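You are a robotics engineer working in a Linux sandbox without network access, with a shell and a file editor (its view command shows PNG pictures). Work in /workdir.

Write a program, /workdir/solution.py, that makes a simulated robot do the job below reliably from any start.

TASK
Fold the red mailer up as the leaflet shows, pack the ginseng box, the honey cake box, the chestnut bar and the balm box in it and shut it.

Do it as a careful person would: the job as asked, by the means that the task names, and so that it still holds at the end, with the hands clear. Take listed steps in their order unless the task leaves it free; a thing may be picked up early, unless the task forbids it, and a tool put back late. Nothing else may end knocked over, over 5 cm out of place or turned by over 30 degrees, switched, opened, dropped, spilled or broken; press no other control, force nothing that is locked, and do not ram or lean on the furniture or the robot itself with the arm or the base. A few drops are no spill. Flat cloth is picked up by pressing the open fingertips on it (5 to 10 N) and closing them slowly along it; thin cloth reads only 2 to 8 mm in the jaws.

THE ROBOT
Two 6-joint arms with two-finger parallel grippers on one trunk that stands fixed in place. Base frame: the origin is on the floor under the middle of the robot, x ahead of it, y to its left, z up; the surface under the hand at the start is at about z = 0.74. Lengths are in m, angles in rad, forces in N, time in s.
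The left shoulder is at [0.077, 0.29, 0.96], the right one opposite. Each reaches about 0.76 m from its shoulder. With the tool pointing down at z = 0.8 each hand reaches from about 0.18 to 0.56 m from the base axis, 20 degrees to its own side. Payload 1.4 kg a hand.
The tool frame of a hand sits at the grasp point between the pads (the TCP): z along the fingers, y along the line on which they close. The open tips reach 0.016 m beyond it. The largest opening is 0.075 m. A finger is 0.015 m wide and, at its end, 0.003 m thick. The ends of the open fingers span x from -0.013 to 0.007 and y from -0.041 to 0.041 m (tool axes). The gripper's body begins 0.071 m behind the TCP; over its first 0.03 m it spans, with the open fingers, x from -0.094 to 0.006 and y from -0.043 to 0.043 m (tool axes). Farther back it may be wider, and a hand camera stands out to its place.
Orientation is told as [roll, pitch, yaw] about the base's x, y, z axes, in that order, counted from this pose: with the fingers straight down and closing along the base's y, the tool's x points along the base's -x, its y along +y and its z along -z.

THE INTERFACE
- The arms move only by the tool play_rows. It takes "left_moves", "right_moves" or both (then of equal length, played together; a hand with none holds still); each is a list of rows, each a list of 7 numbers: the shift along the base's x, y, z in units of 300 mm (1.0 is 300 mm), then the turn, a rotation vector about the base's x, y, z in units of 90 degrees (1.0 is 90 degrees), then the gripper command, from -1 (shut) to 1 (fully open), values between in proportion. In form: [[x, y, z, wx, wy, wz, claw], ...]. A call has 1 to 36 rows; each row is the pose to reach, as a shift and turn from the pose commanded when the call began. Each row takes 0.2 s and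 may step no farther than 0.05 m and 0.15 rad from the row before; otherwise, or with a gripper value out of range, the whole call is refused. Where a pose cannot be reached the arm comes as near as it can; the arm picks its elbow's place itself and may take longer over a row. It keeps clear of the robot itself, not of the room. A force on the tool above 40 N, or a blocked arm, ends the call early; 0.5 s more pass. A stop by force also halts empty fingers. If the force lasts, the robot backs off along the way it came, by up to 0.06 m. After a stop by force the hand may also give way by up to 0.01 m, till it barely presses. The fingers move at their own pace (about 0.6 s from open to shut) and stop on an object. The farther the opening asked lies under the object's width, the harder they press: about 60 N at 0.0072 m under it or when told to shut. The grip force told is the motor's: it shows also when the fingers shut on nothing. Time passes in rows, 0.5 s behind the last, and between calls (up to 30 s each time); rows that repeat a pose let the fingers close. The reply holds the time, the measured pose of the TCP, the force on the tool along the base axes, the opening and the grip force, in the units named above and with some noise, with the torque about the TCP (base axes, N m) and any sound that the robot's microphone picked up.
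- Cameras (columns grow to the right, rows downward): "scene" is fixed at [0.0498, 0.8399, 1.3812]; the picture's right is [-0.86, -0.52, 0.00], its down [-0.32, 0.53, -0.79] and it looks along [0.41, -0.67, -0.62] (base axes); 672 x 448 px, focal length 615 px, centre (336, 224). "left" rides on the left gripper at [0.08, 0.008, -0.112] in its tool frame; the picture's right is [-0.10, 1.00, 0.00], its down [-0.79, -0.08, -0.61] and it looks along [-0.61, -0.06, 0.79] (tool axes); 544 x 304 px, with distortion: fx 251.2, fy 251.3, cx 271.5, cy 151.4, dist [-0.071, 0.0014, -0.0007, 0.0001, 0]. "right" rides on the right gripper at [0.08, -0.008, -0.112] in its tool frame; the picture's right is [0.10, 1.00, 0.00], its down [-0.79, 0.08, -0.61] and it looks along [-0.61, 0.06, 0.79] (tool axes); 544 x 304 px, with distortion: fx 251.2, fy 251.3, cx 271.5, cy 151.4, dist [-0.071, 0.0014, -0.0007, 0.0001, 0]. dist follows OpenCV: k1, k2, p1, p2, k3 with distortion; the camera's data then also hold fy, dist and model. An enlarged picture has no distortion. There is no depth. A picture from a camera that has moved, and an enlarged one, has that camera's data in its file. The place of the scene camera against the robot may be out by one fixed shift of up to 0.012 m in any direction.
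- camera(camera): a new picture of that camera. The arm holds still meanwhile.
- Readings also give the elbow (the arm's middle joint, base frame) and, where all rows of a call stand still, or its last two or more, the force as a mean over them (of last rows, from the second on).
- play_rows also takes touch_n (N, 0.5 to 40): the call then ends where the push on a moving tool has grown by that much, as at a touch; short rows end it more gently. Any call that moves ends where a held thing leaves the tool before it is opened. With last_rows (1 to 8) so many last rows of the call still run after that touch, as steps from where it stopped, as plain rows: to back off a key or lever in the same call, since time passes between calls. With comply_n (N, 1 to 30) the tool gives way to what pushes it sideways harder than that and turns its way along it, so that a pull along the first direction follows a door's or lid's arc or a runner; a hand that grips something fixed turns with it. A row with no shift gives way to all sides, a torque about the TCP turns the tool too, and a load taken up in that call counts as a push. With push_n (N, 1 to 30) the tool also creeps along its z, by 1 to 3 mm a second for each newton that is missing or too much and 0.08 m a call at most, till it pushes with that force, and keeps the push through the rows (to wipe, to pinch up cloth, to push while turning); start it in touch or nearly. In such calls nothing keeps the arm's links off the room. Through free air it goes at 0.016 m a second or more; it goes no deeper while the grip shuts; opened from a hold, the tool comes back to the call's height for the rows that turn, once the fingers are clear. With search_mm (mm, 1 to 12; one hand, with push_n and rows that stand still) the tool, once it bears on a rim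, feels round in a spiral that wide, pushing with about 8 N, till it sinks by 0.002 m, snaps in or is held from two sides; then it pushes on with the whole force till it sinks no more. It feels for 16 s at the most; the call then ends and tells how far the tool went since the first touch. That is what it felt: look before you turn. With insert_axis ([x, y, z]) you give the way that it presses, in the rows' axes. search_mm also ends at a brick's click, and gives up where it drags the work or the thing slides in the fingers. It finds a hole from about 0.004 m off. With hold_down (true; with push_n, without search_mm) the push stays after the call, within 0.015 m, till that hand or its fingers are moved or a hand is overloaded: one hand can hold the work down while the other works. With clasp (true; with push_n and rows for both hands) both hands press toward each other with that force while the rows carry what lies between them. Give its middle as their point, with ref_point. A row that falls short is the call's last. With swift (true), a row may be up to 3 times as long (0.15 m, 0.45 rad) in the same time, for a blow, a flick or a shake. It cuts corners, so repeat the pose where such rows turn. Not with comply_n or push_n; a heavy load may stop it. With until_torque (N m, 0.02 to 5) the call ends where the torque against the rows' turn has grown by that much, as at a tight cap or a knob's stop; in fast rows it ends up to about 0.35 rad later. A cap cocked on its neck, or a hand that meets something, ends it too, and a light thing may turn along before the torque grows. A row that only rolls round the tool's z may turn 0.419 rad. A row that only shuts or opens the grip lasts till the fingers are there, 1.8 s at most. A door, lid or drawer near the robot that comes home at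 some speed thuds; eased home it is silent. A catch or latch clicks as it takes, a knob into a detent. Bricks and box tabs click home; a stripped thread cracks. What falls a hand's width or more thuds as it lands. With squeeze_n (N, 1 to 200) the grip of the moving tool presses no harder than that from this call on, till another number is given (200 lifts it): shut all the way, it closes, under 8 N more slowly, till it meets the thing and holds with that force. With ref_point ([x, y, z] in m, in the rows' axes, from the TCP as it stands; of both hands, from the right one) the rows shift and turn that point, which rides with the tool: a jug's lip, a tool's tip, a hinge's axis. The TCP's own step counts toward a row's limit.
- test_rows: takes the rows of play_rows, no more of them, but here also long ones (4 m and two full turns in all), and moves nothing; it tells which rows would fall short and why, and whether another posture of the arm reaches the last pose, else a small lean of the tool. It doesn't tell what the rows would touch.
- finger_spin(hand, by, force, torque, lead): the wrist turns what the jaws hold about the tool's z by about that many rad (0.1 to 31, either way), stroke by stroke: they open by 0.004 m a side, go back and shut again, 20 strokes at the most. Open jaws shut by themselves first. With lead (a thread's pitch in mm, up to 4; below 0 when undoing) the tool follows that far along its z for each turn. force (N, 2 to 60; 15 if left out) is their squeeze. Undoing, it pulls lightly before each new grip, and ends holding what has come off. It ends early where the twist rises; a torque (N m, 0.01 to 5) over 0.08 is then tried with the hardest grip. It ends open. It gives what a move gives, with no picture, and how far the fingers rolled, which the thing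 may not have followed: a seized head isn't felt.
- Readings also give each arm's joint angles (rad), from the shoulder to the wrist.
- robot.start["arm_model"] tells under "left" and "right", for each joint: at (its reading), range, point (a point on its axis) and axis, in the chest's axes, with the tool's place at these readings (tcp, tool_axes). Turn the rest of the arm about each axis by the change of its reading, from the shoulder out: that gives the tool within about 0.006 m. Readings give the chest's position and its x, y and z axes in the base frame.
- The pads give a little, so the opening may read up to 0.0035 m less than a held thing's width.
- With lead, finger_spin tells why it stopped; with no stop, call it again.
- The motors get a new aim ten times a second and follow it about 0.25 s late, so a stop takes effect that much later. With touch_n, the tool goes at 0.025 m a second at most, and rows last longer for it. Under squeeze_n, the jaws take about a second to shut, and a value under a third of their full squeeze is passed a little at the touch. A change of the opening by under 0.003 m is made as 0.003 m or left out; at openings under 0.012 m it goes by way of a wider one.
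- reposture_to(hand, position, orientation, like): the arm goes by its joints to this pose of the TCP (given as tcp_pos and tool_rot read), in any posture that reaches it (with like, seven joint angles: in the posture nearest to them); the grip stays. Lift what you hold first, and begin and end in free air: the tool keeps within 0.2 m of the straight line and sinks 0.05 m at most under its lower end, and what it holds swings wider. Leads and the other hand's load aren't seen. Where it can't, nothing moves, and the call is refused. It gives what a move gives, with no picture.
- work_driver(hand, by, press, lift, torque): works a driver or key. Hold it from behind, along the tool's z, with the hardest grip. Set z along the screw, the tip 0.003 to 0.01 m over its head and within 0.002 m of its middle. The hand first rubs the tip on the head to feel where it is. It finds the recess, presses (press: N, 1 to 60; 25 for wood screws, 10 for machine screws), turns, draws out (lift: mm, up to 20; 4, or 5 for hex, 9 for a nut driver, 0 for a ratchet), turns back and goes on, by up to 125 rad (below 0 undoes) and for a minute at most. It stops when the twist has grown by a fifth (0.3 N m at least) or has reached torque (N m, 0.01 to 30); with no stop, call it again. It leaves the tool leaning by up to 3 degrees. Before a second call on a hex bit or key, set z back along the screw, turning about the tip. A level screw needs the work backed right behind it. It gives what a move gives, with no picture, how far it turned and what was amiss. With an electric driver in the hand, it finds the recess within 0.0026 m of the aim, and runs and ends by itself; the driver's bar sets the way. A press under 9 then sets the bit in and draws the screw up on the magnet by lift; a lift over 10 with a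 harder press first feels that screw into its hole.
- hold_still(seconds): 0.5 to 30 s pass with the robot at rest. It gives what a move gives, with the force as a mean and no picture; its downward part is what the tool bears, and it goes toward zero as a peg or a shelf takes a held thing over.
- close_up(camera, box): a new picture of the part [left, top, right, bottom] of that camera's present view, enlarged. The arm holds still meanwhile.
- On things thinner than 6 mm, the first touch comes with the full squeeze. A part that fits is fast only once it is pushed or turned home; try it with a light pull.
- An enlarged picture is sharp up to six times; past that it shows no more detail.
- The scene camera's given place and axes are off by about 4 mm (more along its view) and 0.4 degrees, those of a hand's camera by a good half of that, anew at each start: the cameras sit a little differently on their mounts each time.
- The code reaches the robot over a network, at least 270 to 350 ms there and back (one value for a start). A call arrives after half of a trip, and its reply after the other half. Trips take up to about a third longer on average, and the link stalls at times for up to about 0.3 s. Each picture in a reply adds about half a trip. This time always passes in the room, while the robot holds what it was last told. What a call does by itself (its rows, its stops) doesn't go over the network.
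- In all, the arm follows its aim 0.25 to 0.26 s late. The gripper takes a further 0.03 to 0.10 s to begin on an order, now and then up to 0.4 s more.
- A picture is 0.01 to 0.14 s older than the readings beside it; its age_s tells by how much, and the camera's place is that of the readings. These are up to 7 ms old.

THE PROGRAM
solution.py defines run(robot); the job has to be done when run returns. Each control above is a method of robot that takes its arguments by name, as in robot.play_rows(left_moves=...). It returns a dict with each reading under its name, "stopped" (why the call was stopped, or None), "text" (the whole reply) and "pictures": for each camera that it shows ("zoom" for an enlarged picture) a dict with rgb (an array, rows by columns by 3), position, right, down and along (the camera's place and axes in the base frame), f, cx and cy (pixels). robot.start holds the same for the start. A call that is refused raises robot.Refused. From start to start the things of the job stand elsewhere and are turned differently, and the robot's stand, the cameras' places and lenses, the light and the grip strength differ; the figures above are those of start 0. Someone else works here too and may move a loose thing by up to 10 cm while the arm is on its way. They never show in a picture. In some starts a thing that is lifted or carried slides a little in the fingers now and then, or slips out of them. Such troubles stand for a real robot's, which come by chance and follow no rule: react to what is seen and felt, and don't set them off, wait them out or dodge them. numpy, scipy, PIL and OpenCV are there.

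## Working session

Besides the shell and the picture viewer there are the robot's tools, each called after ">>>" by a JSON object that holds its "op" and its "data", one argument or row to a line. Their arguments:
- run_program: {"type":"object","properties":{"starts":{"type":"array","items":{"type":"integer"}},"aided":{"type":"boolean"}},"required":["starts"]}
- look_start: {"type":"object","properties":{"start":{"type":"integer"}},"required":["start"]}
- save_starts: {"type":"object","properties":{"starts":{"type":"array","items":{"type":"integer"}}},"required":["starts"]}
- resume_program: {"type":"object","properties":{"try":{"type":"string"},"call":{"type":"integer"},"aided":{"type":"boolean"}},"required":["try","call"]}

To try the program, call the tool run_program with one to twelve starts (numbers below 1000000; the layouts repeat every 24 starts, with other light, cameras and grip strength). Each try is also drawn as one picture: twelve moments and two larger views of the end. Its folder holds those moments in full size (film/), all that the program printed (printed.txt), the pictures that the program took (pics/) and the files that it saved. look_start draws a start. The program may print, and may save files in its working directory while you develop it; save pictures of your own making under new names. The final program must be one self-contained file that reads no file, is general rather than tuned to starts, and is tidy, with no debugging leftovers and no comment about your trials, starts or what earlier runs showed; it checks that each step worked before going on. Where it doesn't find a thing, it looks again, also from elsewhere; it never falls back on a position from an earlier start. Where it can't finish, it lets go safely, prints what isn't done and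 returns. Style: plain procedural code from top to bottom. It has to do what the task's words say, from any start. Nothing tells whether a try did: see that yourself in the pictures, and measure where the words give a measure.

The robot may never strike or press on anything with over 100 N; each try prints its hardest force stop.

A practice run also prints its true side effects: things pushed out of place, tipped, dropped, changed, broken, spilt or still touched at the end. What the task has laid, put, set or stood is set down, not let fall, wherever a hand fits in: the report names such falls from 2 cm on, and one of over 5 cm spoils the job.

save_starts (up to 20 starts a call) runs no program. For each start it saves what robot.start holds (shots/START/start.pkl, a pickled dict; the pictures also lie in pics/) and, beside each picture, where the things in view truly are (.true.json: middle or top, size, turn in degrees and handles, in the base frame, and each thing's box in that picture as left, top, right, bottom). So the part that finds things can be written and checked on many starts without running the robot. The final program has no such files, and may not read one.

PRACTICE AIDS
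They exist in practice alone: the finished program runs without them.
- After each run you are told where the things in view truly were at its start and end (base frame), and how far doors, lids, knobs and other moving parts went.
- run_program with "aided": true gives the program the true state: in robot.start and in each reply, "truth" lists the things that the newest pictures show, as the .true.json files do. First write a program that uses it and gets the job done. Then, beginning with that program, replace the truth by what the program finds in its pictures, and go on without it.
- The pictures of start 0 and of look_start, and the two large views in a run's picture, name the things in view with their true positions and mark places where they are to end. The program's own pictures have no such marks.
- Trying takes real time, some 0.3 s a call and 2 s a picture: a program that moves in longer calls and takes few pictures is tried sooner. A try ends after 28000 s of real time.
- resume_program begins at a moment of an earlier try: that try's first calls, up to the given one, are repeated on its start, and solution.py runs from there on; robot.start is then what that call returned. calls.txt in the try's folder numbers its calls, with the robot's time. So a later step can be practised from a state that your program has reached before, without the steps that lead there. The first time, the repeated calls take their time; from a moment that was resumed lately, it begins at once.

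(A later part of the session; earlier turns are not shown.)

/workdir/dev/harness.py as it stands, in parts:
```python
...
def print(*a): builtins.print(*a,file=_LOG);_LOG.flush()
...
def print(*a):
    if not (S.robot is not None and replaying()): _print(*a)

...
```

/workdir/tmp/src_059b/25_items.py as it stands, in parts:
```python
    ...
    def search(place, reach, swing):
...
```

```bash
cd /workdir; for s in 97 98 99 101 102 106 108 110 111 113 114 118; do echo "$s $(tail -1 runs/060_start$s/log.txt) | $(grep '^   items' runs/060_start$s/log.txt | tail -1 | tr -d .)"; done; tail -32 runs/060_start99/log.txt | cut -c1-250
```

```text
97 The mailer is folded, packed and shut. |    items hone[-20  10  12] y-1 t0 gins[-66  11  12] y0 t0 balm[24 12 12] y-1 t0 ches[68  7 11] y0 t0
98 The mailer is folded, packed and shut. |    items hone[-20  17  12] y-2 t0 gins[-65   8  12] y-2 t0 balm[23 14 12] y-2 t0 ches[67  9 11] y0 t0
99 Stopped: the left side wall did not lock. Not done: folding and locking the side walls, packing the items, folding the wings and the tuck flap, shutting the lid | 
101 The mailer is folded, packed and shut. |    items hone[-16  27  12] y0 t0 gins[-65  11  12] y-1 t0 balm[27 12 12] y0 t0 ches[69 10 11] y0 t0
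102 The mailer is folded, packed and shut. |    items hone[-18  25  12] y-2 t0 gins[-65   5  12] y-0 t0 balm[25 11 12] y-2 t0 ches[66  7 11] y1 t0
106 The mailer is folded, packed and shut. |    items hone[-18  15  12] y-1 t0 gins[-64  11  12] y-0 t0 balm[25 14 12] y-1 t0 ches[68  9 11] y-0 t0
108 The mailer is folded, packed and shut. |    items hone[-19  17  12] y-2 t0 gins[-66  11  12] y0 t0 balm[24 10 12] y-2 t0 ches[69  8 11] y0 t0
110 The mailer is folded, packed and shut. |    items hone[-21  20  12] y-2 t0 gins[-68   9  12] y-2 t0 balm[22 15 12] y-2 t0 ches[67  8 11] y1 t0
111 The mailer is folded, packed and shut. |    items hone[-18  14  12] y-0 t0 gins[-64   8  12] y-0 t0 balm[25 14 12] y-0 t0 ches[67 11 11] y1 t0
113 The mailer is folded, packed and shut. |    items hone[-18  13  12] y-1 t0 gins[-65  10  12] y-0 t0 balm[26 15 12] y-2 t0 ches[68 12 11] y1 t0
114 The mailer is folded, packed and shut. |    items hone[-19  17  12] y-2 t0 gins[-65   9  12] y-1 t0 balm[24 15 12] y-2 t0 ches[69  6 11] y1 t0
118 The mailer is folded, packed and shut. |    items hone[-18  19  12] y-3 t0 gins[-65  11  12] y-2 t0 balm[25 19 12] y-4 t0 ches[69 13 11] y-0 t0
under #234 l[-223 -44  9] lag[ 1 -1 2] F[-0.7 0.2 -0.2] r[ 61 -69 98] lag[1 1 0] F[-1.4 1.9 -0.4] o2.5 g54 T-0.01 fw=68 lfe=90 low=1 rbe=89 rfe=90 riw=1 row=37 rwt=1 |M[ 2. -6. 29.] -1 tilt23
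raised #238 l[-120 -17 109] lag[2 2 1] F[-0.7 -0.3 -0.5] r[ 61 -68 43] lag[ 6 -4 -6] F[ 0.6 -0.9 16.1] o2.5 g54 T0.15 fw=91 lbe=88 lfe=90 liw=6 low=82 lwt=7 rbe=89 rfe=90 row=37 rwt=1 |M[0. 0. 2.] 0
look 0.02 #244 t545 err [-1.6  2.9 -0.7] back=69/69 left outer=36/38 
look 0.02 #257 t565 err [ 0.5  4.7 -0.7] back=81/80 
look 0.03 #264 t576 err [ 0.5  4.4 -0.9] back=81/80 
raised #266 l[-135 -16 106] lag[1 1 1] F[-0.5 0.2 -0.6] r[ 65 -68 41] lag[ 7 -4 -6] F[ 1 -1 16.2] o2.5 g54 T0.10 fw=90 lbe=88 lfe=90 liw=3 llw=2 low=74 lwt=3 rbe=89 rfe=90 row=36 |M[ 4. -1.  2.] 1
rolled #269 l[-99 26 81] lag[-2 -4 -5] F[-0.9 -1.7 3.1] o75.0 fw=90 lbe=95 lfe=90 liw=12 llw=2 low=90 lwt=63 rbe=89 rfe=90 row=36 |M[ 4. -1.  1.] -0
deep #271 l[-93 29 31] lag[-4 -7 -7] F[0.3 0.8 3 ] o33.0 bw=82 fw=90 lbe=91 lfe=90 liw=80 llw=2 low=89 lwt=69 rfe=90 row=36 |M[ 4. -1.  1.] -0
shut #273 l[-103  28  28] lag[-2 -6 -7] F[1.1 0.6 5.6] o8.5 g54 T0.10 fw=90 lbe=90 lfe=90 liw=112 llw=2 low=90 lwt=68 rbe=89 rfe=90 row=36 |M[ 4. -1.  2.] -0
pressed #277 l[-102  26  19] lag[ -8 -13 -14] F[-2.3 -6.8 23.7] o13.0 fw=90 lbe=90 lfe=90 liw=106 low=90 lwt=70 rbe=89 rfe=90 row=36 rwt=1 |M[4. 0. 1.] -0
eased #280 l[-102  26  19] lag[ -8 -13 -14] F[-3 -3.6 23.5] o11.2 g8 T-0.13 fw=90 lbe=91 lfe=91 liw=108 low=90 lwt=69 rbe=89 rfe=90 row=36 rwt=1 |M[4. 0. 1.] -0
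pressed #282 l[-102  28  21] lag[-4 -8 -8] F[-1.6 -2.8 9.2] o12.5 fw=90 lbe=90 lfe=91 liw=108 low=90 lwt=69 rbe=89 rfe=90 row=36 rwt=1 |M[4. 0. 1.] -0
eased #285 l[-103  28  21] lag[-3 -8 -8] F[-0.6 -2.9 8.4] o8.5 g34 T-0.02 fw=90 lbe=90 lfe=90 liw=110 low=90 lwt=70 rbe=89 rfe=90 row=36 rwt=1 |M[4. 0. 1.] -0
pressed #287 l[-102  27  19] lag[ -8 -14 -14] F[-2 -5.8 20.9] o13.0 fw=90 lbe=90 lfe=90 liw=106 low=90 lwt=69 rbe=89 rfe=90 row=36 rwt=1 |M[4. 0. 1.] -0
eased #290 l[-102  28  20] lag[ -8 -14 -14] F[-1.4 -2.4 19.9] o11.5 g9 T-0.09 fw=90 lbe=91 lfe=90 liw=108 low=90 lwt=69 rbe=89 rfe=90 row=36 rwt=1 |M[4. 0. 1.] -0
pressed #292 l[-101  29  22] lag[-4 -8 -7] F[-0.4 0  6 ] o12.7 fw=90 lbe=91 lfe=90 liw=108 low=90 lwt=69 rbe=89 rfe=90 row=36 rwt=1 |M[4. 0. 1.] -0
eased #295 l[-102  28  22] lag[-3 -8 -7] F[-0.7 -1.9 6 ] o9.2 g6 T0.03 fw=90 lbe=90 lfe=90 liw=111 low=90 lwt=69 rbe=89 rfe=90 row=36 rwt=1 |M[4. 0. 1.] -0
pressed #297 l[-101  27  20] lag[ -9 -14 -14] F[-2.2 -3.6 18.9] o12.5 fw=90 lbe=91 lfe=90 liw=107 low=90 lwt=69 rbe=89 rfe=90 row=36 rwt=1 |M[4. 0. 1.] -0
eased #300 l[-102  27  19] lag[ -8 -14 -14] F[-2.2 -2.4 20.4] o8.8 g26 T0.03 fw=90 lbe=90 lfe=90 liw=110 low=90 lwt=70 rbe=89 rfe=90 row=36 rwt=1 |M[4. 0. 1.] -0
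pressed #302 l[-101  29  21] lag[-5 -9 -8] F[ 0.2 -0  7.2] o12.7 fw=90 lbe=90 lfe=90 liw=108 low=90 lwt=70 rbe=89 rfe=90 row=36 rwt=1 |M[4. 0. 1.] -0
eased #305 l[-102  29  21] lag[-4 -9 -8] F[-0.8 -1  7.5] o9.0 g19 T0.03 fw=90 lbe=90 lfe=90 liw=110 low=90 lwt=70 rbe=89 rfe=90 row=36 rwt=1 |M[4. 1. 1.] -0
pressed #307 l[-101  28  20] lag[-10 -16 -16] F[-1 -3 18.8] o13.0 fw=90 lbe=90 lfe=90 liw=106 low=90 lwt=70 rbe=89 rfe=90 row=36 rwt=1 |M[5. 1. 1.] -0
eased #310 l[-101  28  20] lag[-10 -15 -16] F[-2.5 -1.8 18.6] o8.8 g29 T-0.02 fw=90 lbe=90 lfe=90 liw=110 low=90 lwt=70 rbe=89 rfe=90 row=36 rwt=1 |M[5. 1. 1.] -0
pressed #312 l[-101  29  22] lag[-5 -8 -8] F[0.4 2.3 4.4] o12.7 fw=90 lbe=90 lfe=90 liw=109 low=90 lwt=70 rbe=89 rfe=90 row=36 rwt=1 |M[5. 1. 1.] -0
eased #315 l[-102  29  22] lag[-4 -8 -8] F[-0.5 0.1 6.2] o9.0 g20 T0.09 fw=90 lbe=90 lfe=90 liw=110 low=90 lwt=70 rbe=89 rfe=90 row=36 rwt=1 |M[5. 1. 1.] -0
pressed #317 l[-101  28  20] lag[ -9 -13 -13] F[-0.3 -1 13.3] o12.0 fw=90 lbe=90 lfe=90 liw=109 low=90 lwt=70 rbe=89 rfe=90 row=36 rwt=1 |M[5. 1. 1.] -0
eased #320 l[-102  28  20] lag[ -8 -14 -13] F[-2.7 -1.6 15.1] o8.5 g40 T0.06 fw=90 lbe=90 lfe=90 liw=110 low=90 lwt=70 rbe=89 rfe=90 row=36 rwt=1 |M[5. 1. 1.] -0
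pressed #322 l[-101  29  21] lag[ -6 -10 -10] F[-0.4 -0.2 8.3] o12.5 fw=90 lbe=90 lfe=90 liw=109 low=90 lwt=70 rbe=89 rfe=90 row=36 rwt=1 |M[5. 1. 1.] -0
eased #325 l[-102  28  21] lag[ -5 -10 -10] F[-0.3 0.2 8.4] o8.8 g24 T0.06 fw=90 lbe=90 lfe=90 liw=110 low=90 lwt=70 rbe=89 rfe=90 row=36 rwt=1 |M[5. 1. 2.] -0
home #327 l[-101  29  20] lag[-11 -18 -18] F[-2.8 -5.9 23.8] o12.3 r[ 65 -67 41] lag[ 7 -6 -6] F[ 0.9 -1.1 16.3] o2.5 g54 T0.22 fw=90 lbe=90 lfe=90 liw=107 low=90 lwt=69 rbe=89 rfe=90 row=36 rwt=1 |M[5. 1. 1.] -0
look 0.02 #335 t693 err [-8.5  4.6  0.3] back=79/82 left outer=54/52 LOOK OFF
Stopped: the left side wall did not lock. Not done: folding and locking the side walls, packing the items, folding the wings and the tuck flap, shutting the lid
```

View /workdir/runs/060_start99/film.png

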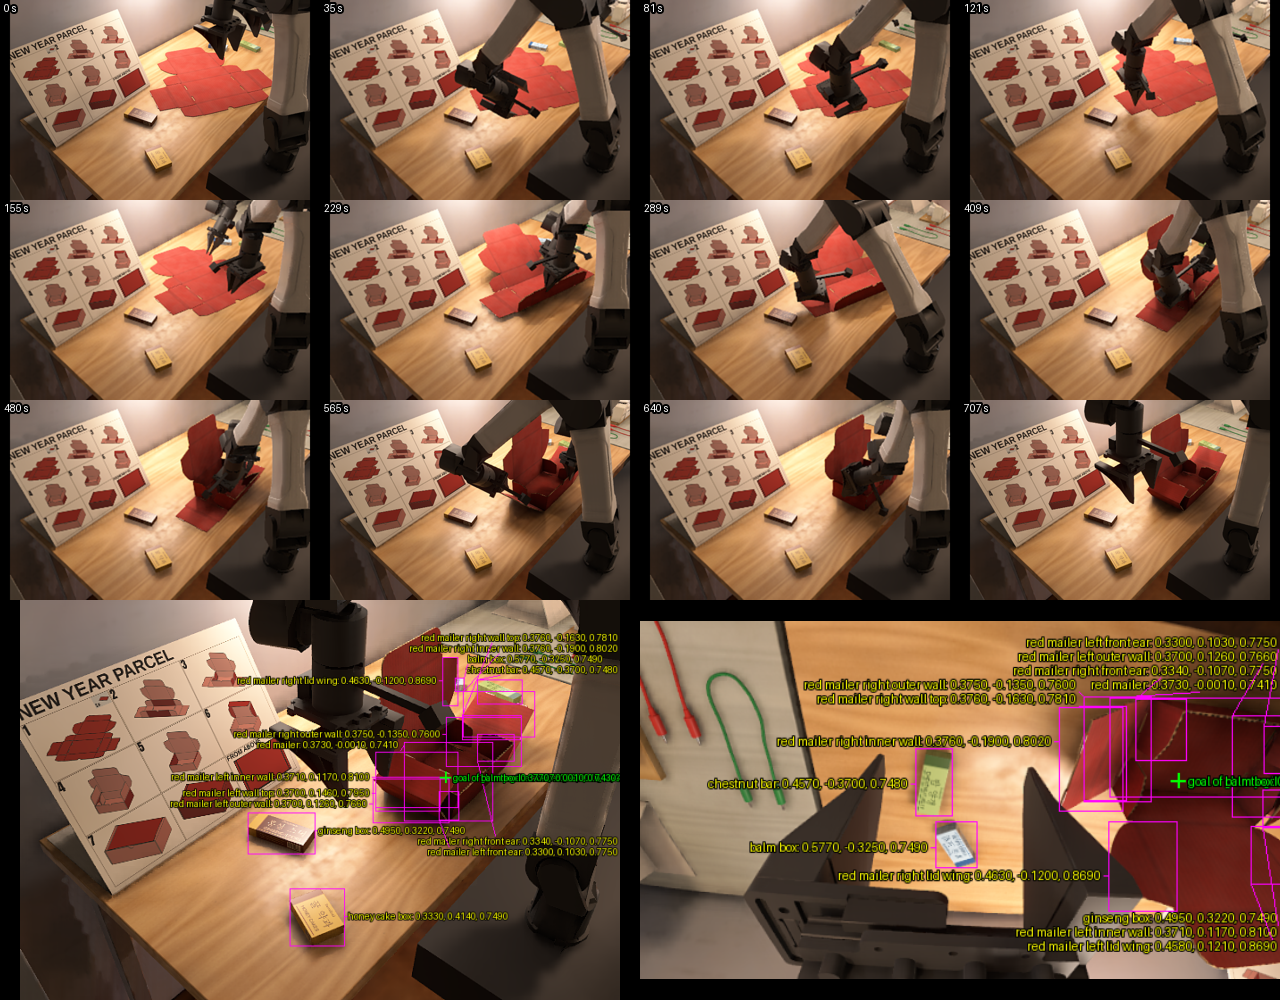

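```bash
cd /workdir; cat > tmp/tabs.py <<'E'
import glob,re,sys
for d in sorted(glob.glob('runs/'+sys.argv[1]+'_start*/log.txt')):
    L=open(d).read().split('\n')
    for side in sys.argv[2]:
        idx=[i for i,l in enumerate(L) if l.startswith('rolled') and f' {side}[' in l[:16]]
        if not idx: continue
        i=idx[0];j=next((k for k in range(i,len(L)) if L[k].startswith('home')),len(L)-1)
        def g(l,k,dflt='-'):
            m=re.search(r'\b'+k+r'=(-?\d+)',l);return m[1] if m else dflt
        look=[l for l in L[:i] if l.startswith('look')][-1]
        out=[]
        for l in L[i:j+1]:
            t=l.split()[0]
            if t=='!!': out.append('CLK' if 'click' in l else '!!');continue
            z=re.search(r'\[([^]]*)\]',l)[1].split()
            if t in('deep','shut','pressed') or t=='eased' and 0: out.append(f"{t[0]}{z[2]}:{g(l,side+'wt')}/{g(l,side+'iw')}"+(f"/b{g(l,'bw')}" if g(l,'bw')!='-' else ''))
        print(d[5:17].replace('_start',' '),side,re.search(r'err (\[[^]]*\])',look)[1],re.search(r'back=(\S+)',look)[1],re.search(r'\|M(\[[^]]*\])',L[i])[1].replace('.',''),' '.join(out[:9]),len([o for o in out if o[0]=='p']))
E
python3 tmp/tabs.py '0[56][0689]' l | grep -v '^050'
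```

```text
056 1/l l [ 1.5  1.1 -0.6] 85/84 [ 2 -1  1] d32:99/47/b86 s31:70/110/b84 p19:70/109 CLK p17:90/90 2
056 10/ l [-0.9 -0.2  0.3] 88/88 [-0  2  1] d32:99/49/b88 s31:70/110 p22:69/109 p21:70/109 p21:70/109 p22:70/107 CLK p18:90/90 5
056 12/ l [ 0.1  1.5 -0.5] 87/86 [2 1 1] d31:99/48/b86 s30:72/100/b86 !! s23:72/108 CLK p18:90/89/b88 1
056 14/ l [-0.5  0.5  0.6] 89/88 [1 1 1] d33:99/48/b88 s29:80/87/b87 s26:70/110 p24:70/109 p25:70/109 p24:70/109 p25:70/109 CLK p23:90/90 5
056 15/ l [1.4 1.4 0.2] 86/86 [ 1 -0  1] d32:99/47/b86 s30:81/85/b86 s27:76/104 CLK p17:90/90 1
056 16/ l [1.  2.9 0. ] 87/86 [ 4 -1  1] d33:99/44/b86 s29:93/70/b86 s25:71/109 CLK p17:89/90 1
056 19/ l [ 3.1  1.4 -0.2] 88/87 [ 1 -2  1] d32:99/47/b87 s31:71/102/b87 s23:69/111 p22:70/109 CLK p19:90/90 2
056 5/l l [ 1.5  0.8 -0.4] 88/88 [2 1 1] d32:99/48/b88 s32:72/100 s26:71/110 p22:70/109 CLK p19:90/90 2
056 7/l l [-0.3  2.4 -0.6] 87/87 [3 1 1] d32:99/47/b86 s31:74/96 s25:77/103 CLK p19:90/90 1
056 8/l l [2.5 1.6 0.1] 86/86 [ 2 -2  1] d33:99/48/b86 s32:73/99/b86 s28:70/110/b86 p21:70/109 p20:70/109 CLK p18:90/90 3
058 1/l l [ 1.2  1.2 -1. ] 88/87 [ 1 -1  1] d31:99/48/b87 s31:70/110/b87 p21:70/108 p22:70/109 p21:70/109 CLK p21:86/94/b88 4
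058 10/ l [ 0.3  0.9 -0.4] 86/85 [2 1 1] d32:99/48/b86 !! !! s31:70/110 p22:70/108 CLK p20:88/92 2
058 12/ l [-0.6  0.4  0.1] 85/85 [1 2 1] d33:99/48/b86 s32:77/91/b85 s28:70/110/b85 p21:70/109 CLK p20:90/90/b88 2
058 14/ l [-0.6  0.5  0.2] 89/88 [1 1 1] d33:100/48/b88 s32:71/102/b88 CLK s24:83/98 p22:89/90 p22:91/88 !! p25:92/88 p31:93/86/b88 10
058 15/ l [2.3 2.5 0.4] 86/85 [ 2 -2  1] d33:99/45/b86 s30:78/90/b86 s27:69/111 p20:70/107 CLK p19:90/91 2
058 17/ l [ 3.   1.  -0.1] 88/87 [ 1 -3  1] d32:99/50/b87 s28:72/109 CLK p19:88/92 1
058 18/ l [ 0.6  0.4 -0.8] 88/88 [ 0 -1  1] d30:99/51/b88 s30:70/110 p20:70/109 p21:70/108 p19:70/109 p20:70/109 CLK p16:89/91/b88 5
058 2/l l [ 0.6 -1.7 -0.6] 89/88 [-1 -1  1] d31:100/49/b88 s31:80/87/b88 s27:75/106/b87 CLK p18:88/91/b88 1
058 22/ l [ 2.7  2.4 -1.1] 87/86 [ 3 -2  1] d32:99/47/b86 s31:76/94/b86 s26:71/109 CLK p17:89/91 1
058 3/l l [2.7 1.6 1.1] 86/85 [ 1 -3  1] d32:99/46/b86 s30:70/110 p18:70/109 p19:70/109 CLK p16:91/90 3
058 5/l l [ 0.8  2.2 -0.5] 85/85 [2 0 1] d32:99/48/b86 !! s31:72/108/b85 CLK p18:89/90/b88 1
059 72/ l [ 2.1  0.7 -0.6] 83/83 [ 1 -2  1] d31:98/50/b86 s31:75/95/b84 s26:69/111 p23:70/106/b84 p24:70/109/b84 CLK p22:83/97/b88 3
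059 76/ l [ 0.7  3.9 -0.3] 89/88 [ 4 -1  1] d33:99/45/b88 s29:93/70/b88 s26:81/86/b88 s25:72/108 p17:70/108 p19:70/108 CLK p16:86/93 3
059 79/ l [ 2.   0.8 -0. ] 88/87 [ 1 -2  1] d31:100/50/b87 s31:76/104 CLK p18:90/90 1
059 80/ l [0.4 2.7 0.2] 88/87 [ 3 -0  1] d32:99/48/b87 s31:70/110 p25:70/103/b87 p23:70/109 p21:70/109 CLK p21:81/98 4
059 81/ l [ 0.5  0.8 -0.9] 89/88 [ 1 -1  1] d30:99/50/b88 s30:71/110 p20:70/109 p22:70/109 CLK p18:85/94 3
059 83/ l [ 2.   0.1 -0. ] 85/84 [ 0 -2  1] d33:99/50/b86 s32:70/110/b85 CLK p20:85/94/b88 1
059 85/ l [ 0.7  2.7 -0.3] 88/87 [ 3 -1  1] d32:99/47/b87 s30:71/110/b86 p20:70/109 CLK p20:82/97/b88 2
059 88/ l [ 0.8  3.7 -0.3] 84/84 [ 4 -1  1] d32:99/58/b86 s29:77/103/b85 CLK p17:90/90/b88 1
059 91/ l [ 1.3  2.1 -0.1] 88/87 [ 3 -0  1] d33:99/47/b87 s32:74/97/b87 s26:74/106/b86 CLK p19:89/90/b88 1
059 92/ l [ 0.3  1.5 -1. ] 87/87 [ 1 -0  1] d32:99/48/b86 s31:82/84/b86 s28:70/110 p23:72/102 p24:70/109 CLK p21:82/97 3
059 93/ l [1.8 2.1 0.5] 90/89 [ 2 -1  1] d32:100/48/b89 s30:72/108/b87 p20:70/109 CLK p21:84/96 2
059 95/ l [ 0.9  2.1 -0.1] 88/87 [ 2 -1  1] d31:98/48/b87 s29:70/110 p19:70/109 CLK p19:83/96 2
060 101 l [-0.   3.8 -0.7] 86/85 [4 1 1] d32:99/50/b86 s31:75/95/b85 s26:70/110 p22:70/105/b85 p24:69/108/b85 p22:70/107/b85 p24:70/108/b85 p22:70/109 CLK 6
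060 102 l [ 0.9 -0.5 -0.3] 83/83 [1 0 1] d32:99/49/b86 s32:71/109 CLK p21:80/99 1
060 106 l [-0.7  0.8  0.4] 84/84 [1 1 1] d32:99/50/b86 s31:70/110 p24:70/109 CLK p24:82/97 2
060 108 l [-0.  -0.5  0. ] 89/89 [-1  0  1] d32:100/49/b88 s30:84/80/b88 s26:72/108 CLK p19:90/89 1
060 110 l [0.7 1.4 0.1] 88/88 [ 1 -1  1] d32:99/49/b87 s31:77/92/b87 s27:70/110 !! p24:70/107 p25:70/109 !! CLK p25:89/91 3
060 111 l [ 1.9  2.3 -0.8] 86/85 [ 3 -1  1] d33:99/45/b86 s31:74/96/b86 s27:72/108/b86 CLK p17:90/90 1
060 113 l [ 2.3  0.6 -0.3] 84/83 [ 1 -1  1] d31:98/49/b86 !! s23:71/109 CLK p19:85/94 1
060 114 l [-0.2  0.9  0.5] 88/87 [1 0 1] d33:99/47/b87 s29:72/108 CLK p16:89/90 1
060 118 l [0.5 0.8 0.7] 88/87 [2 0 1] d32:99/48/b87 s31:72/108 CLK p18:90/90 1
060 97/ l [ 0.9  1.8 -0.6] 88/87 [ 3 -0  1] d32:99/46/b87 s31:76/93/b87 s26:71/109 p22:70/107 p23:70/109 CLK p19:89/91 3
060 98/ l [-0.5  0.3 -0.1] 85/84 [0 0 1] d30:99/51/b86 s30:70/110 p20:70/106 p21:70/109 CLK p19:83/97 3
060 99/ l [ 0.5  4.4 -0.9] 81/80 [ 4 -1  1] d31:69/80/b82 s28:68/112 p19:70/106 p21:69/108 p19:69/106 p22:69/108 p20:69/107 p21:70/108 p20:70/106 10
```

```bash
cd /workdir; for d in runs/060_start* runs/059_start{72,83,88}; do echo "$d $(grep -E '^(pressed|pass2)' $d/log.txt | head -2 | grep -oE ' bw=[0-9]+' | tr -d '\n') | $(grep -E '^look.*back=' $d/log.txt | grep -oE 'back=[0-9/-]+' | cut -d= -f2 | tr '\n' ' ')"; done; grep -nE "^(pass2|pressed|under|flat)|back=" runs/060_start99/log.txt | head -18 | cut -c1-230; grep -nE "^(pass2|pressed)" runs/060_start{97,108}/log.txt | cut -c1-250 | awk 'NR<3 || /108.*(pass2|#1[0-9][0-9])/'; grep -n "!!" runs/060_start106/log.txt | head -20 | cut -c1-200
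```

```text
runs/060_start101  bw=125 bw=144 | 34/37 84/136 80/79 79/78 78/78 78/78 74/74 73/73 86/85 88/88 89/88 
runs/060_start102  bw=141 | 37/37 82/133 78/78 77/76 76/76 76/76 72/72 71/71 83/83 88/86 88/88 
runs/060_start106  bw=90 | 32/33 66/89 130/129 80/80 76/78 79/78 78/77 73/73 73/72 84/84 88/86 88/88 
runs/060_start108  | 35/37 88/38 84/83 80/80 80/80 79/80 77/77 76/76 89/89 89/88 89/88 
runs/060_start110  | 37/37 87/87 83/82 80/80 80/80 80/80 77/77 75/76 88/88 88/88 89/88 
runs/060_start111  bw=144 | 36/37 85/136 80/79 78/78 78/78 78/78 74/74 73/73 86/85 89/86 89/88 
runs/060_start113  bw=121 bw=142 | 37/38 83/130 80/79 76/76 77/76 77/77 72/72 71/71 84/83 88/86 88/88 
runs/060_start114  | 37/38 86/38 81/81 79/79 79/79 79/80 76/76 75/75 88/87 89/88 89/88 
runs/060_start118  bw=146 | 34/37 87/139 83/82 78/78 78/78 79/80 76/76 74/75 88/87 88/88 89/89 
runs/060_start97  | 35/37 86/37 82/82 79/79 79/79 79/79 75/75 74/74 88/87 88/88 89/88 
runs/060_start98  | 36/38 84/135 81/80 78/78 78/78 79/78 74/74 73/73 85/84 88/86 88/88 
runs/060_start99  bw=119 bw=138 | 35/37 80/79 75/75 75/74 74/74 74/74 70/70 69/69 81/80 81/80 79/82 
runs/059_start72  bw=142 | 35/38 83/132 79/78 77/77 77/77 77/78 73/73 72/72 83/83 87/88 89/88 
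runs/059_start83  bw=143 | 36/38 84/132 80/80 78/78 78/78 78/78 74/74 73/73 85/84 88/88 89/88 
runs/059_start88  bw=121 bw=142 | 37/37 83/134 79/79 77/76 76/76 77/77 73/73 72/72 84/84 89/88 89/88 
27:flat #123 l[-44  2 26] lag[ 9 17 -3] F[-0.7 -2.5 9.5] o55.5 r[83 20 2] lag[ 22 -1 -17] F[-0.6 0.4 14.6] bw=37 fw=138 lfe=-6 rfe=-6 |M[-1.  5.  1.] -8
28:look 0.02 #129 t274 err [ 5.8 -4.5  1.8] front=80/82 back=35/37 LOOK OFF
29:under #136 l[-165 -21  1] lag[-20  7 -17] F[-0.7 -0.7 18.3] r[ 82 195 19] lag[-4 0 3] F[ 2 -0.3 0.9] bw=37 fw=82 |M[-3. -7.  2.] -2
30:pass2 #137 r[80 13 89] lag[-2 -5 -1] F[-0.3 1.2 1.6] bw=119 l=6 rlw=1 |M[-3. -7.  2.] -2
31:pressed #145 l[-165 -21  1] lag[-20  7 -17] F[-1.5 -1.8 17.8] r[93 35 26] lag[ 10 -14 -11] F[0.1 3.3 7.3] bw=138 lbe=-6 rbe=-6 rlw=1 |M[-3. -7.  1.] -2
32:look 0.02 #150 t328 err [1.2 2.  0.5] front=81/82 back=80/79 
34:look 0.02 #165 t359 err [ 2.1  3.6 -0.2] front=75/82 back=75/75 
39:look 0.02 #184 t414 err [ 0.9  0.8 -0.7] front=74/76 back=75/74 left front ear=90/90 left back ear=87/88 
40:look 0.02 #191 t430 err [ 0.2  1.8 -0.6] front=72/76 back=74/74 
45:look 0.02 #210 t485 err [-0.9 -0.1 -0.7] front=77/77 back=74/74 right front ear=90/90 right back ear=87/89 
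47:under #217 l[-63 -68 97] lag[1 0 1] F[-0.6 0 -1 ] o2.5 g54 T-0.03 r[223 -45 10] lag[-1 0 1] F[ 0.2 1.1 -0.6] fw=67 lbe=88 lfe=90 rbe=89 rfe=90 |M[-2. -8. 29.] 0 tilt23
49:look 0.02 #228 t515 err [-0.1  0.3 -0.4] back=70/70 right outer=36/37 
50:under #234 l[-223 -44  9] lag[ 1 -1 2] F[-0.7 0.2 -0.2] r[ 61 -69 98] lag[1 1 0] F[-1.4 1.9 -0.4] o2.5 g54 T-0.01 fw=68 lfe=90 low=1 rbe=89 rfe=90 riw=1 row=37 rwt=1 |M[ 2. -6. 29.] -1 tilt23
52:look 0.02 #244 t545 err [-1.6  2.9 -0.7] back=69/69 left outer=36/38 
53:look 0.02 #257 t565 err [ 0.5  4.7 -0.7] back=81/80 
54:look 0.03 #264 t576 err [ 0.5  4.4 -0.9] back=81/80 
59:pressed #277 l[-102  26  19] lag[ -8 -13 -14] F[-2.3 -6.8 23.7] o13.0 fw=90 lbe=90 lfe=90 liw=106 low=90 lwt=70 rbe=89 rfe=90 row=36 rwt=1 |M[4. 0. 1.] -0
61:pressed #282 l[-102  28  21] lag[-4 -8 -8] F[-1.6 -2.8 9.2] o12.5 fw=90 lbe=90 lfe=91 liw=108 low=90 lwt=69 rbe=89 rfe=90 row=36 rwt=1 |M[4. 0. 1.] -0
runs/060_start97/log.txt:35:pass2 #149 r[79 9 88] lag[-1 -1 -0] F[0.1 1.4 0.5] lfe=-1 lwt=2 l=6 rfe=-1 rlw=1 |M[-5.  9.  2.] 3
runs/060_start97/log.txt:36:pressed #156 l[-165 -24  1] lag[-18  9 -17] F[-1.3 -2.1 18.7] r[82 24 42] lag[ 10 -4 -11] F[-2.1 1.6 5.3] lbe=-23 lfe=-1 lwt=2 rbe=-23 rfe=-1 rlw=1 |M[-5.  9.  1.] 3
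runs/060_start108/log.txt:31:pass2 #139 r[79 11 87] lag[-1 -3 0] F[-0.2 0.5 1.8] lfe=-1 lwt=2 l=6 rfe=-1 rlw=1 |M[-7.  8.  2.] 3
runs/060_start108/log.txt:32:pressed #147 l[-165 -22  1] lag[-16  9 -17] F[-0.5 -2.4 18.7] r[84 23 40] lag[ 11 -7 -13] F[-3.2 2.6 6.8] lbe=-28 lfe=-1 lwt=2 rbe=-28 rlw=1 |M[-7.  8.  1.] 3
41:   !! left hand OOR row 1 (row 1: the arm would meet the robot's body; short by 0.01 m and 0.105 rad)
42:   !! left hand OOR row 1 (row 1: the arm would meet the robot's body; short by 0.011 m and 0.105 rad)
43:   !! left hand OOR row 1 (row 1: the arm would meet the robot's body; short by 0.011 m and 0.105 rad)
44:   !! left hand OOR row 1 (row 1: the arm would meet the robot's body; short by 0.011 m and 0.105 rad)
45:   !! left hand OOR row 1 (row 1: the arm would meet the robot's body; short by 0.01 m and 0.105 rad)
46:   !! left hand OOR row 1 (row 1: the arm would meet the robot's body; short by 0.011 m and 0.105 rad)
47:   !! left hand OOR row 1 (row 1: the arm would meet the robot's body; short by 0.01 m and 0.105 rad)
48:   !! left hand OOR row 1 (row 1: the arm would meet the robot's body; short by 0.003 m and 0.0 rad)
61:   !! stopped in row 7 (left hand): the force on the tool passed its limit at 44 N (the readings are from after the stop); the commanded pose is n
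62:   !! stopped in row 14 (left hand): the force on the tool passed its limit at 41 N (the readings are from after the stop) (hand on the robot's bo
105:   !! heard: click, click
114:   !! heard: click, click
138:   !! stopped in row 9 (right hand): the force on the tool passed its limit at 40 N (the readings are from after the stop); the commanded pose is 
```

```bash
cd /workdir; cat > tmp/back.py <<'E'
import glob,re,sys
for d in sorted(glob.glob('runs/'+sys.argv[1]+'_start*/log.txt')):
    L=open(d).read().split('\n')
    I=[i for i,l in enumerate(L) if l.startswith('pass2')]
    if not I: continue
    i=I[0];look=[l for l in L[:i] if l.startswith('look')][-1];u=[l for l in L[:i] if l.startswith('under')][-1]
    p=next(l for l in L[i:] if l.startswith('pressed'));a=next(l for l in L[i:] if l.startswith('look'))
    M=lambda l:re.search(r'\|M(.*)',l)[1].replace('.','')
    print(d[5:17].replace('_start',' '),re.search(r'err (\[[^]]*\])',look)[1],M(u),'|',re.search(r' r(\[.*?F\[[^]]*\])',p)[1],(re.search(r'bw=\d+',p) or [''])[0],(re.search(r'lbe=-?\d+',p) or [''])[0],M(p),'|',re.search(r'err (\[[^]]*\])',a)[1],re.search(r'back=\S+',a)[0],len(I))
E
python3 tmp/back.py '0[56][089]' | grep -v '^050'; sed -n 30,70p runs/060_start106/log.txt | grep -v OOR| cut -c1-240
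```

```text
058 1/l [-0.2 -2.  -0.3] [-6  7  2] 3 | [83 25 42] lag[ 9 -3 -13] F[-2.6 0.8 6.5] bw=146 lbe=-25 [-6  7  1] 3 | [ 1.   0.7 -0.8] back=87/141 1
058 10/ [-0.6 -1.9 -0.5] [-6  8  2] 3 | [83 24 38] lag[ 12 -6 -14] F[-1.9 1.1 6.9]  lbe=-18 [-4 -0  1] 0 | [2.  0.7 0.1] back=86/136 1
058 12/ [ 0.4 -1.4  0.5] [-1 -1  2] -0 | [82 20 39] lag[ 11 -9 -14] F[-1.8 1.6 6.1] bw=144 lbe=-18 [-1 -1  1] -0 | [ 0.9 -0.9  0.4] back=85/136 1
058 14/ [-2.   0.2  0. ] [-4  9  2] 3 | [83 26 39] lag[ 10 -5 -14] F[-1.4 0.8 6.3]  lbe=-26 [-4  9  1] 3 | [-1.   0.4  0.5] back=87/38 1
058 15/ [0.8 0.4 0.4] [0 0 2] -0 | [82 22 39] lag[ 12 -5 -15] F[-2.9 1.9 6.8] bw=144 lbe=-17 [ 1 -1  1] -0 | [-0.6 -0.6  0.5] back=84/136 1
058 17/ [ 0.6 -1.2  0.4] [-5  8  2] 4 | [83 27 41] lag[ 10 -6 -12] F[-1.4 0.9 5.6]  lbe=-23 [-5  8  1] 4 | [-0.   0.4 -0.1] back=87/40 1
058 18/ [-0.   0.4 -1.1] [-4  9  2] 4 | [85 24 41] lag[ 9 -6 -12] F[-1.5 0.9 6.1]  lbe=-26 [-4  9  1] 4 | [-0.8 -0.  -0.8] back=88/38 1
058 2/l [-0.7 -2.8 -0.4] [-7  9  2] 3 | [83 25 39] lag[ 10 -7 -13] F[-2.1 2.3 7.1] bw=148 lbe=-28 [-7  9  1] 3 | [ 0.2 -2.1 -0. ] back=87/142 1
058 22/ [ 0.6 -0.4 -0.2] [-6  6  1] 4 | [83 25 37] lag[ 11 -8 -13] F[-1.6 1.4 6.6]  lbe=-20 [-5  0  1] 2 | [ 0.5  0.6 -0.4] back=86/139 1
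058 3/l [ 2.4 -1.6  1.1] [-2 -3  2] -1 | [83 18 37] lag[ 12 -8 -15] F[-2.2 1.8 6.8] bw=144 lbe=-18 [-1 -3  1] -1 | [-0.3  1.2 -0.2] back=85/137 1
058 5/l [ 0.  -3.  -0.3] [-3  0  2] 0 | [81 24 39] lag[ 11 -5 -15] F[-1.9 0.9 7.7] bw=144 lbe=-17 [-3 -1  1] 0 | [ 0.1  0.6 -0.5] back=84/135 1
059 72/ [ 0.5 -0.2 -0.2] [-0 -0  2] 0 | [81 24 41] lag[ 11 -3 -15] F[-1.1 0.2 6.4] bw=142 lbe=-13 [ 0 -1  1] 0 | [-0.7  1.7 -0. ] back=83/132 1
059 76/ [-0.7 -0.4 -0. ] [-5  9  1] 4 | [83 23 40] lag[ 9 -7 -12] F[-2.1 2.5 5.7]  lbe=-28 [-5 10  1] 4 | [-0.1 -2.4  0. ] back=88/39 1
059 79/ [-0.8 -1.7 -0.2] [-5  7  1] 2 | [83 23 41] lag[ 10 -6 -14] F[-2.5 1.3 6.3]  lbe=-25 [-5  8  1] 2 | [-1.3  0.5 -0. ] back=87/39 1
059 80/ [ 0.8  1.5 -0.1] [-4  9  2] 4 | [84 24 41] lag[ 12 -5 -17] F[-1.7 1.3 6.1]  lbe=-25 [-4  9  1] 4 | [-1.5 -0.2 -0.4] back=87/38 1
059 81/ [ 0.9 -0.1 -0.4] [-5  8  1] 3 | [83 22 43] lag[ 14 -5 -17] F[-2.7 2  6.4]  lbe=-26 [-5  8  1] 4 | [ 0.3  1.  -0.4] back=87/39 1
059 83/ [-0.3 -1.9  0.2] [-2 -0  2] -0 | [82 22 40] lag[ 16 -9 -18] F[-2.7 1.4 7.1] bw=143 lbe=-15 [-1 -1  1] -0 | [-0.1 -0.1 -0.4] back=84/132 1
059 85/ [-1.  -3.1  0.1] [-9  9  2] 4 | [80 22 45] lag[ 14 -6 -16] F[-2  0.5 5.5] bw=146 lbe=-23 [-9  9  1] 5 | [ 2.  -1.4 -0.6] back=87/138 1
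059 88/ [ 4.  -1.5 -0.2] [-0 -4  2] 0 | [82 19 39] lag[ 11 -4 -14] F[-2.8 0.1 7.4] bw=142 lbe=-13 [-0 -4  1] 0 | [-0.8  1.1  0. ] back=83/134 1
059 91/ [-1.3  0.9  0.3] [-4 11  1] 4 | [82 24 42] lag[ 9 -6 -12] F[-1.9 0.3 6.6] bw=146 lbe=-23 [-4 11  1] 4 | [ 0.1  0.8 -0. ] back=87/86 1
059 92/ [-0.1 -1.1 -0.7] [-6  9  1] 4 | [83 25 43] lag[ 13 -6 -16] F[-2.2 0.8 6.4]  lbe=-22 [-6  9  1] 5 | [-0.3  0.5 -0.7] back=86/40 1
059 93/ [-0.1  1.4  0.5] [-4 11  1] 3 | [83 25 40] lag[ 11 -8 -14] F[-2.1 1  7.4]  lbe=-28 [-4 11  1] 3 | [-2.1  0.1  0.5] back=88/39 1
059 95/ [ 1.  -3.1  0.6] [-8  6  2] 3 | [83 29 40] lag[ 11 -8 -14] F[-0.6 2  6.6]  lbe=-23 [-8  6  1] 3 | [ 1.3 -1.4 -0.5] back=87/39 1
060 101 [-0.3 -3.6  0.3] [-4  0  2] 1 | [83 23 38] lag[ 12 -9 -16] F[-2.9 1.6 7.5] bw=144 lbe=-17 [-4  0  1] 1 | [ 0.3 -1.2 -0.8] back=84/136 1
060 102 [ 1.1 -0.7  0. ] [-0 -1  2] -0 | [79 23 44] lag[ 12 -1 -11] F[1 2.1 6.8] bw=141 lbe=-11 [-0 -1  1] -0 | [ 0.4  0.5 -0.1] back=82/133 1
060 106 [  7.9 -14.4   3.4] [-10 -13   2] -3 | [104 34  8] lag[ 2 -11  1] F[0.3 2 2.2] bw=90  [ -9 -25   1] -8 | [-0.5  1.8  1. ] back=66/89 2
060 108 [-0.2 -3.3  0.7] [-7  8  2] 3 | [84 23 40] lag[ 11 -7 -13] F[-3.2 2.6 6.8]  lbe=-28 [-7  8  1] 3 | [-0.1 -0.7  0.4] back=88/38 1
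060 110 [-0.1  0.7 -0. ] [-5 11  2] 4 | [84 22 42] lag[ 13 -6 -16] F[-1.8 1.4 6.3]  lbe=-26 [-5 11  1] 4 | [ 0.4 -0.9  0.7] back=87/87 1
060 111 [ 0.1 -0.3 -0.7] [-0 -0  2] 1 | [81 23 39] lag[ 12 -7 -14] F[-1.9 0.6 6.4] bw=144 lbe=-17 [-0 -0  1] 1 | [-0.1  1.   0.2] back=85/136 1
060 113 [ 0.9 -3.7  0.6] [-3 -2  2] -1 | [81 21 41] lag[ 15 -6 -18] F[-2.2 2.3 6.7] bw=142 lbe=-12 [-3 -2  1] -1 | [-0.2  1.1  0.1] back=83/130 1
060 114 [-0.6 -1.3  0.1] [-7  9  1] 4 | [81 20 43] lag[ 13 -4 -16] F[-1.7 1.3 6.2]  lbe=-25 [-7  9  1] 4 | [-1.  -0.2  0.9] back=86/38 1
060 118 [-0.2 -1.1  0.3] [-6  7  1] 3 | [83 24 41] lag[ 10 -8 -13] F[-2.4 1.3 5.2] bw=146 lbe=-24 [-6  7  1] 3 | [-1.4  0.5  0.7] back=87/139 1
060 97/ [ 0.3 -0.3 -0.4] [-6  8  2] 3 | [82 24 42] lag[ 10 -4 -11] F[-2.1 1.6 5.3]  lbe=-23 [-5  9  1] 3 | [ 0.5 -1.3 -0.7] back=86/37 1
060 98/ [-0.6 -2.6 -0. ] [-3  0  2] 0 | [82 22 39] lag[ 10 -4 -14] F[-2  1.2 8.1]  lbe=-16 [-3  0  1] 0 | [ 1.   0.7 -0.2] back=84/135 1
060 99/ [ 5.8 -4.5  1.8] [-3 -7  2] -2 | [93 35 26] lag[ 10 -14 -11] F[0.1 3.3 7.3] bw=138 lbe=-6 [-3 -7  1] -2 | [1.2 2.  0.5] back=80/79 1
85 #125 l[-50 83 191] lag[-0 1 1] F[-0.4 0.3 0.5] o75.1 r[32 97 -1] lag[ 39 -26 -33] F[-1.4 3.3 23.1]  |M[-3. -0.  2.] -1
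pinched #128 l[-47 -50 133] lag[-2 1 2] F[0.4 1.2 0.3]  |M[-3. -0.  2.] -1
held #143 l[ -51 -132  0] lag[ 1 0 -6] F[ 1 -0.3 15.6] r[ 31 101 -0] lag[ 34 -26 -31] F[ 0.2 4.3 20.3]  |M[-5. -1.  2.] -1
lifted 7 0 #145 l[-40 -84 78] lag[-1 -2 0] F[-0.3 0  0.2]  |M[-5. -1.  2.] -1
down #146 l[ -50 -146  17] lag[-1 -1 -0] F[ 0.3 0.6 -1.5]  |M[-5. -1.  2.] -1
10 #151 l[-43 -81 55] lag[-2 1 1] F[ 1  0.8 -0.8] o75.1  |M[-4. -2.  2.] -1
85 #152 l[-49 84 192] lag[-1 0 -1] F[-2.1 -1.9 -0.4] o75.1 r[30 98 -1] lag[ 35 -24 -31] F[ 0.2 2.6 21.5]  |M[-4. -2.  2.] -1
pinched #155 l[-47 -50 132] lag[-2 1 1] F[ 0.5 0.1 -0.1]  |M[-4. -2.  2.] -1
held #170 l[ -49 -132  0] lag[ 1 0 -6] F[ 1.5 -1.6 16.1] r[ 34 100 -0] lag[ 38 -27 -33] F[-2.8 2.9 18.2]  |M[-5. -0.  2.] -1
lifted 9.5 1 #172 l[ -49 -109  82] lag[12 34 -5] F[-1.7 -9.5 1.6] bw=22 fw=6 |M[-7.  6. 27.] -2 tilt23
down #173 l[ -50 -145  16] lag[ 0 -2 1] F[-1  0.3 -0.2] bw=4 |M[-7.  1.  6.] -2 tilt4
10 #184 l[-44 -79 69] lag[-1 -0 0] F[ 0.2 0.5 -0.9] o75.1 bw=5 low=1 row=1 |M[-13.  12.   7.] -7 tilt5
85 #185 l[-49 84 206] lag[-1 0 -0] F[-1.2 -1.9 -0.9] o75.1 r[ 35 103 -1] lag[ 37 -30 -31] F[ 1.1 4.3 23.9] bw=5 row=1 |M[-13.  12.   7.] -7 tilt5
pinched #188 l[-48 -49 149] lag[-1 -0 -0] F[ 0.4 1 -0.2] bw=5 row=1 |M[-13.  12.   7.] -7 tilt5
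held #203 l[ -50 -132  -0] lag[ 1 -0 -6] F[ 2.3 -1.4 17.4] r[ 32 100 -1] lag[ 39 -26 -34] F[ 3.7 2.4 22.5] bw=5 |M[-1.  4.  7.] 1 tilt5
lifted 8 -3 #205 l[ -49 -108  81] lag[ 9 30 -6] F[-1.4 -7.8 2.3] bw=27 fw=5 low=1 row=2 |M[-1. 13. 33.] -0 tilt28
down #206 l[ -51 -145  17] lag[ 1 -2 -1] F[ 0.7 1.6 -1.4] bw=8 fw=1 low=1 row=2 |M[-1.  5. 11.] -0 tilt9
10 #211 l[-39 -77 68] lag[-6 -1 1] F[0.5 0.8 0 ] o75.1 bw=8 fw=1 row=1 |M[-15.  30.  11.] -8 tilt8
85 #212 l[-45 86 205] lag[-6 -2 -0] F[-1 -1.6 -0.2] o75.1 r[ 31 111 -4] lag[ 40 -37 -30] F[ 1.9 5.9 23.2] bw=8 fw=1 row=1 |M[-15.  30.  11.] -8 tilt8
pinched #215 l[-44 -48 145] lag[-5 -0 2] F[0.7 0.9 0.4] bw=8 fw=1 row=1 |M[-14.  29.  11.] -8 tilt8
held #230 l[ -46 -132  -0] lag[ 0 0 -5] F[ 2.2 -1.4 17.9] r[33 97 -1] lag[ 49 -30 -36] F[-3.1 5.2 18.4] bw=8 fw=1 low=1 row=1 |M[-2.  8. 11.] 0 tilt8
lifted 7 -2 #232 l[ -46 -105  80] lag[ 2 25 -4] F[ 0.1 -8.2 2.1] bw=31 fw=5 low=1 row=2 |M[-2. 16. 36.] -1 tilt31
down #233 l[ -49 -147  14] lag[-1 -0 2] F[-0.7 0.3 0.5] bw=11 fw=1 low=2 row=2 |M[-1.  9. 14.] -1 tilt11
   !! stopped in row 7 (left hand): the force on the tool passed its limit at 44 N (the readings are from after the stop); the commanded pose is n
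   !! stopped in row 14 (left hand): the force on the tool passed its limit at 41 N (the readings are from after the stop) (hand on the robot's bo
10 #240 l[ -72 -153  10] lag[-0 -1 0] F[-0.3 -0.6 2.8] o74.7 bw=8 rbe=1 row=1 |M[-5. 16. 11.] -2 tilt8
85 #241 l[-47 86 193] lag[-3 -2 -0] F[-1 -4  4.3] o75.1 r[30 94 -6] lag[ 52 -27 -32] F[-3.6 3 22 ] bw=70 fw=44 low=2 row=2 |M[-3. 53. 64.] -2 tilt70
pinched #244 l[-47 -39 135] lag[-2 -8 1] F[ 0.7 2.9 -0.8] o2.6 g56 T0.19 bw=44 fw=19 low=2 row=2 |M[-4. 27. 48.] -2 tilt44
upright #249 l[-52 -57 59] lag[ 2 -10 -1] F[-0.4 0.2 1.6] o2.6 g56 T0.22 bw=34 fw=83 lfe=-2 low=2 rfe=-1 |M[12. -4. 13.] -18 tilt5
opened #255 l[-49 -60 48] lag[ 5 11 1] F[-2.3 -4.2 -1.3] o12.9 r[79 16 0] lag[ 22 -5 -19] F[ 2.7 -0.5 17.2] bw=33 fw=87 lfe=-1 rfe=-1 |M[ 12. -12.   2.] -18
flat #267 l[-39 -0 29] lag[ 9 21 -4] F[-0.9 -3.1 9.8] o55.9 r[78 17 0] lag[ 23 -6 -19] F[ 2.5 -0.3 17.4] bw=33 fw=139 lbe=1 lfe=-9 rfe=-9 |M[ 11. -10.   1.] -19
look 0.02 #273 t658 err [  7.9 -14.4   3.4] front=83/83 back=32/33 LOOK OFF
under #281 l[-167 -23  4] lag[-24 -5 -21] F[ 1.3 1.4 17.6] r[ 81 194 18] lag[-3 1 3] F[-0.3 -0.5 -0.5] bw=35 lbe=1 rlw=1 |M[-10. -13.   2.] -3
```

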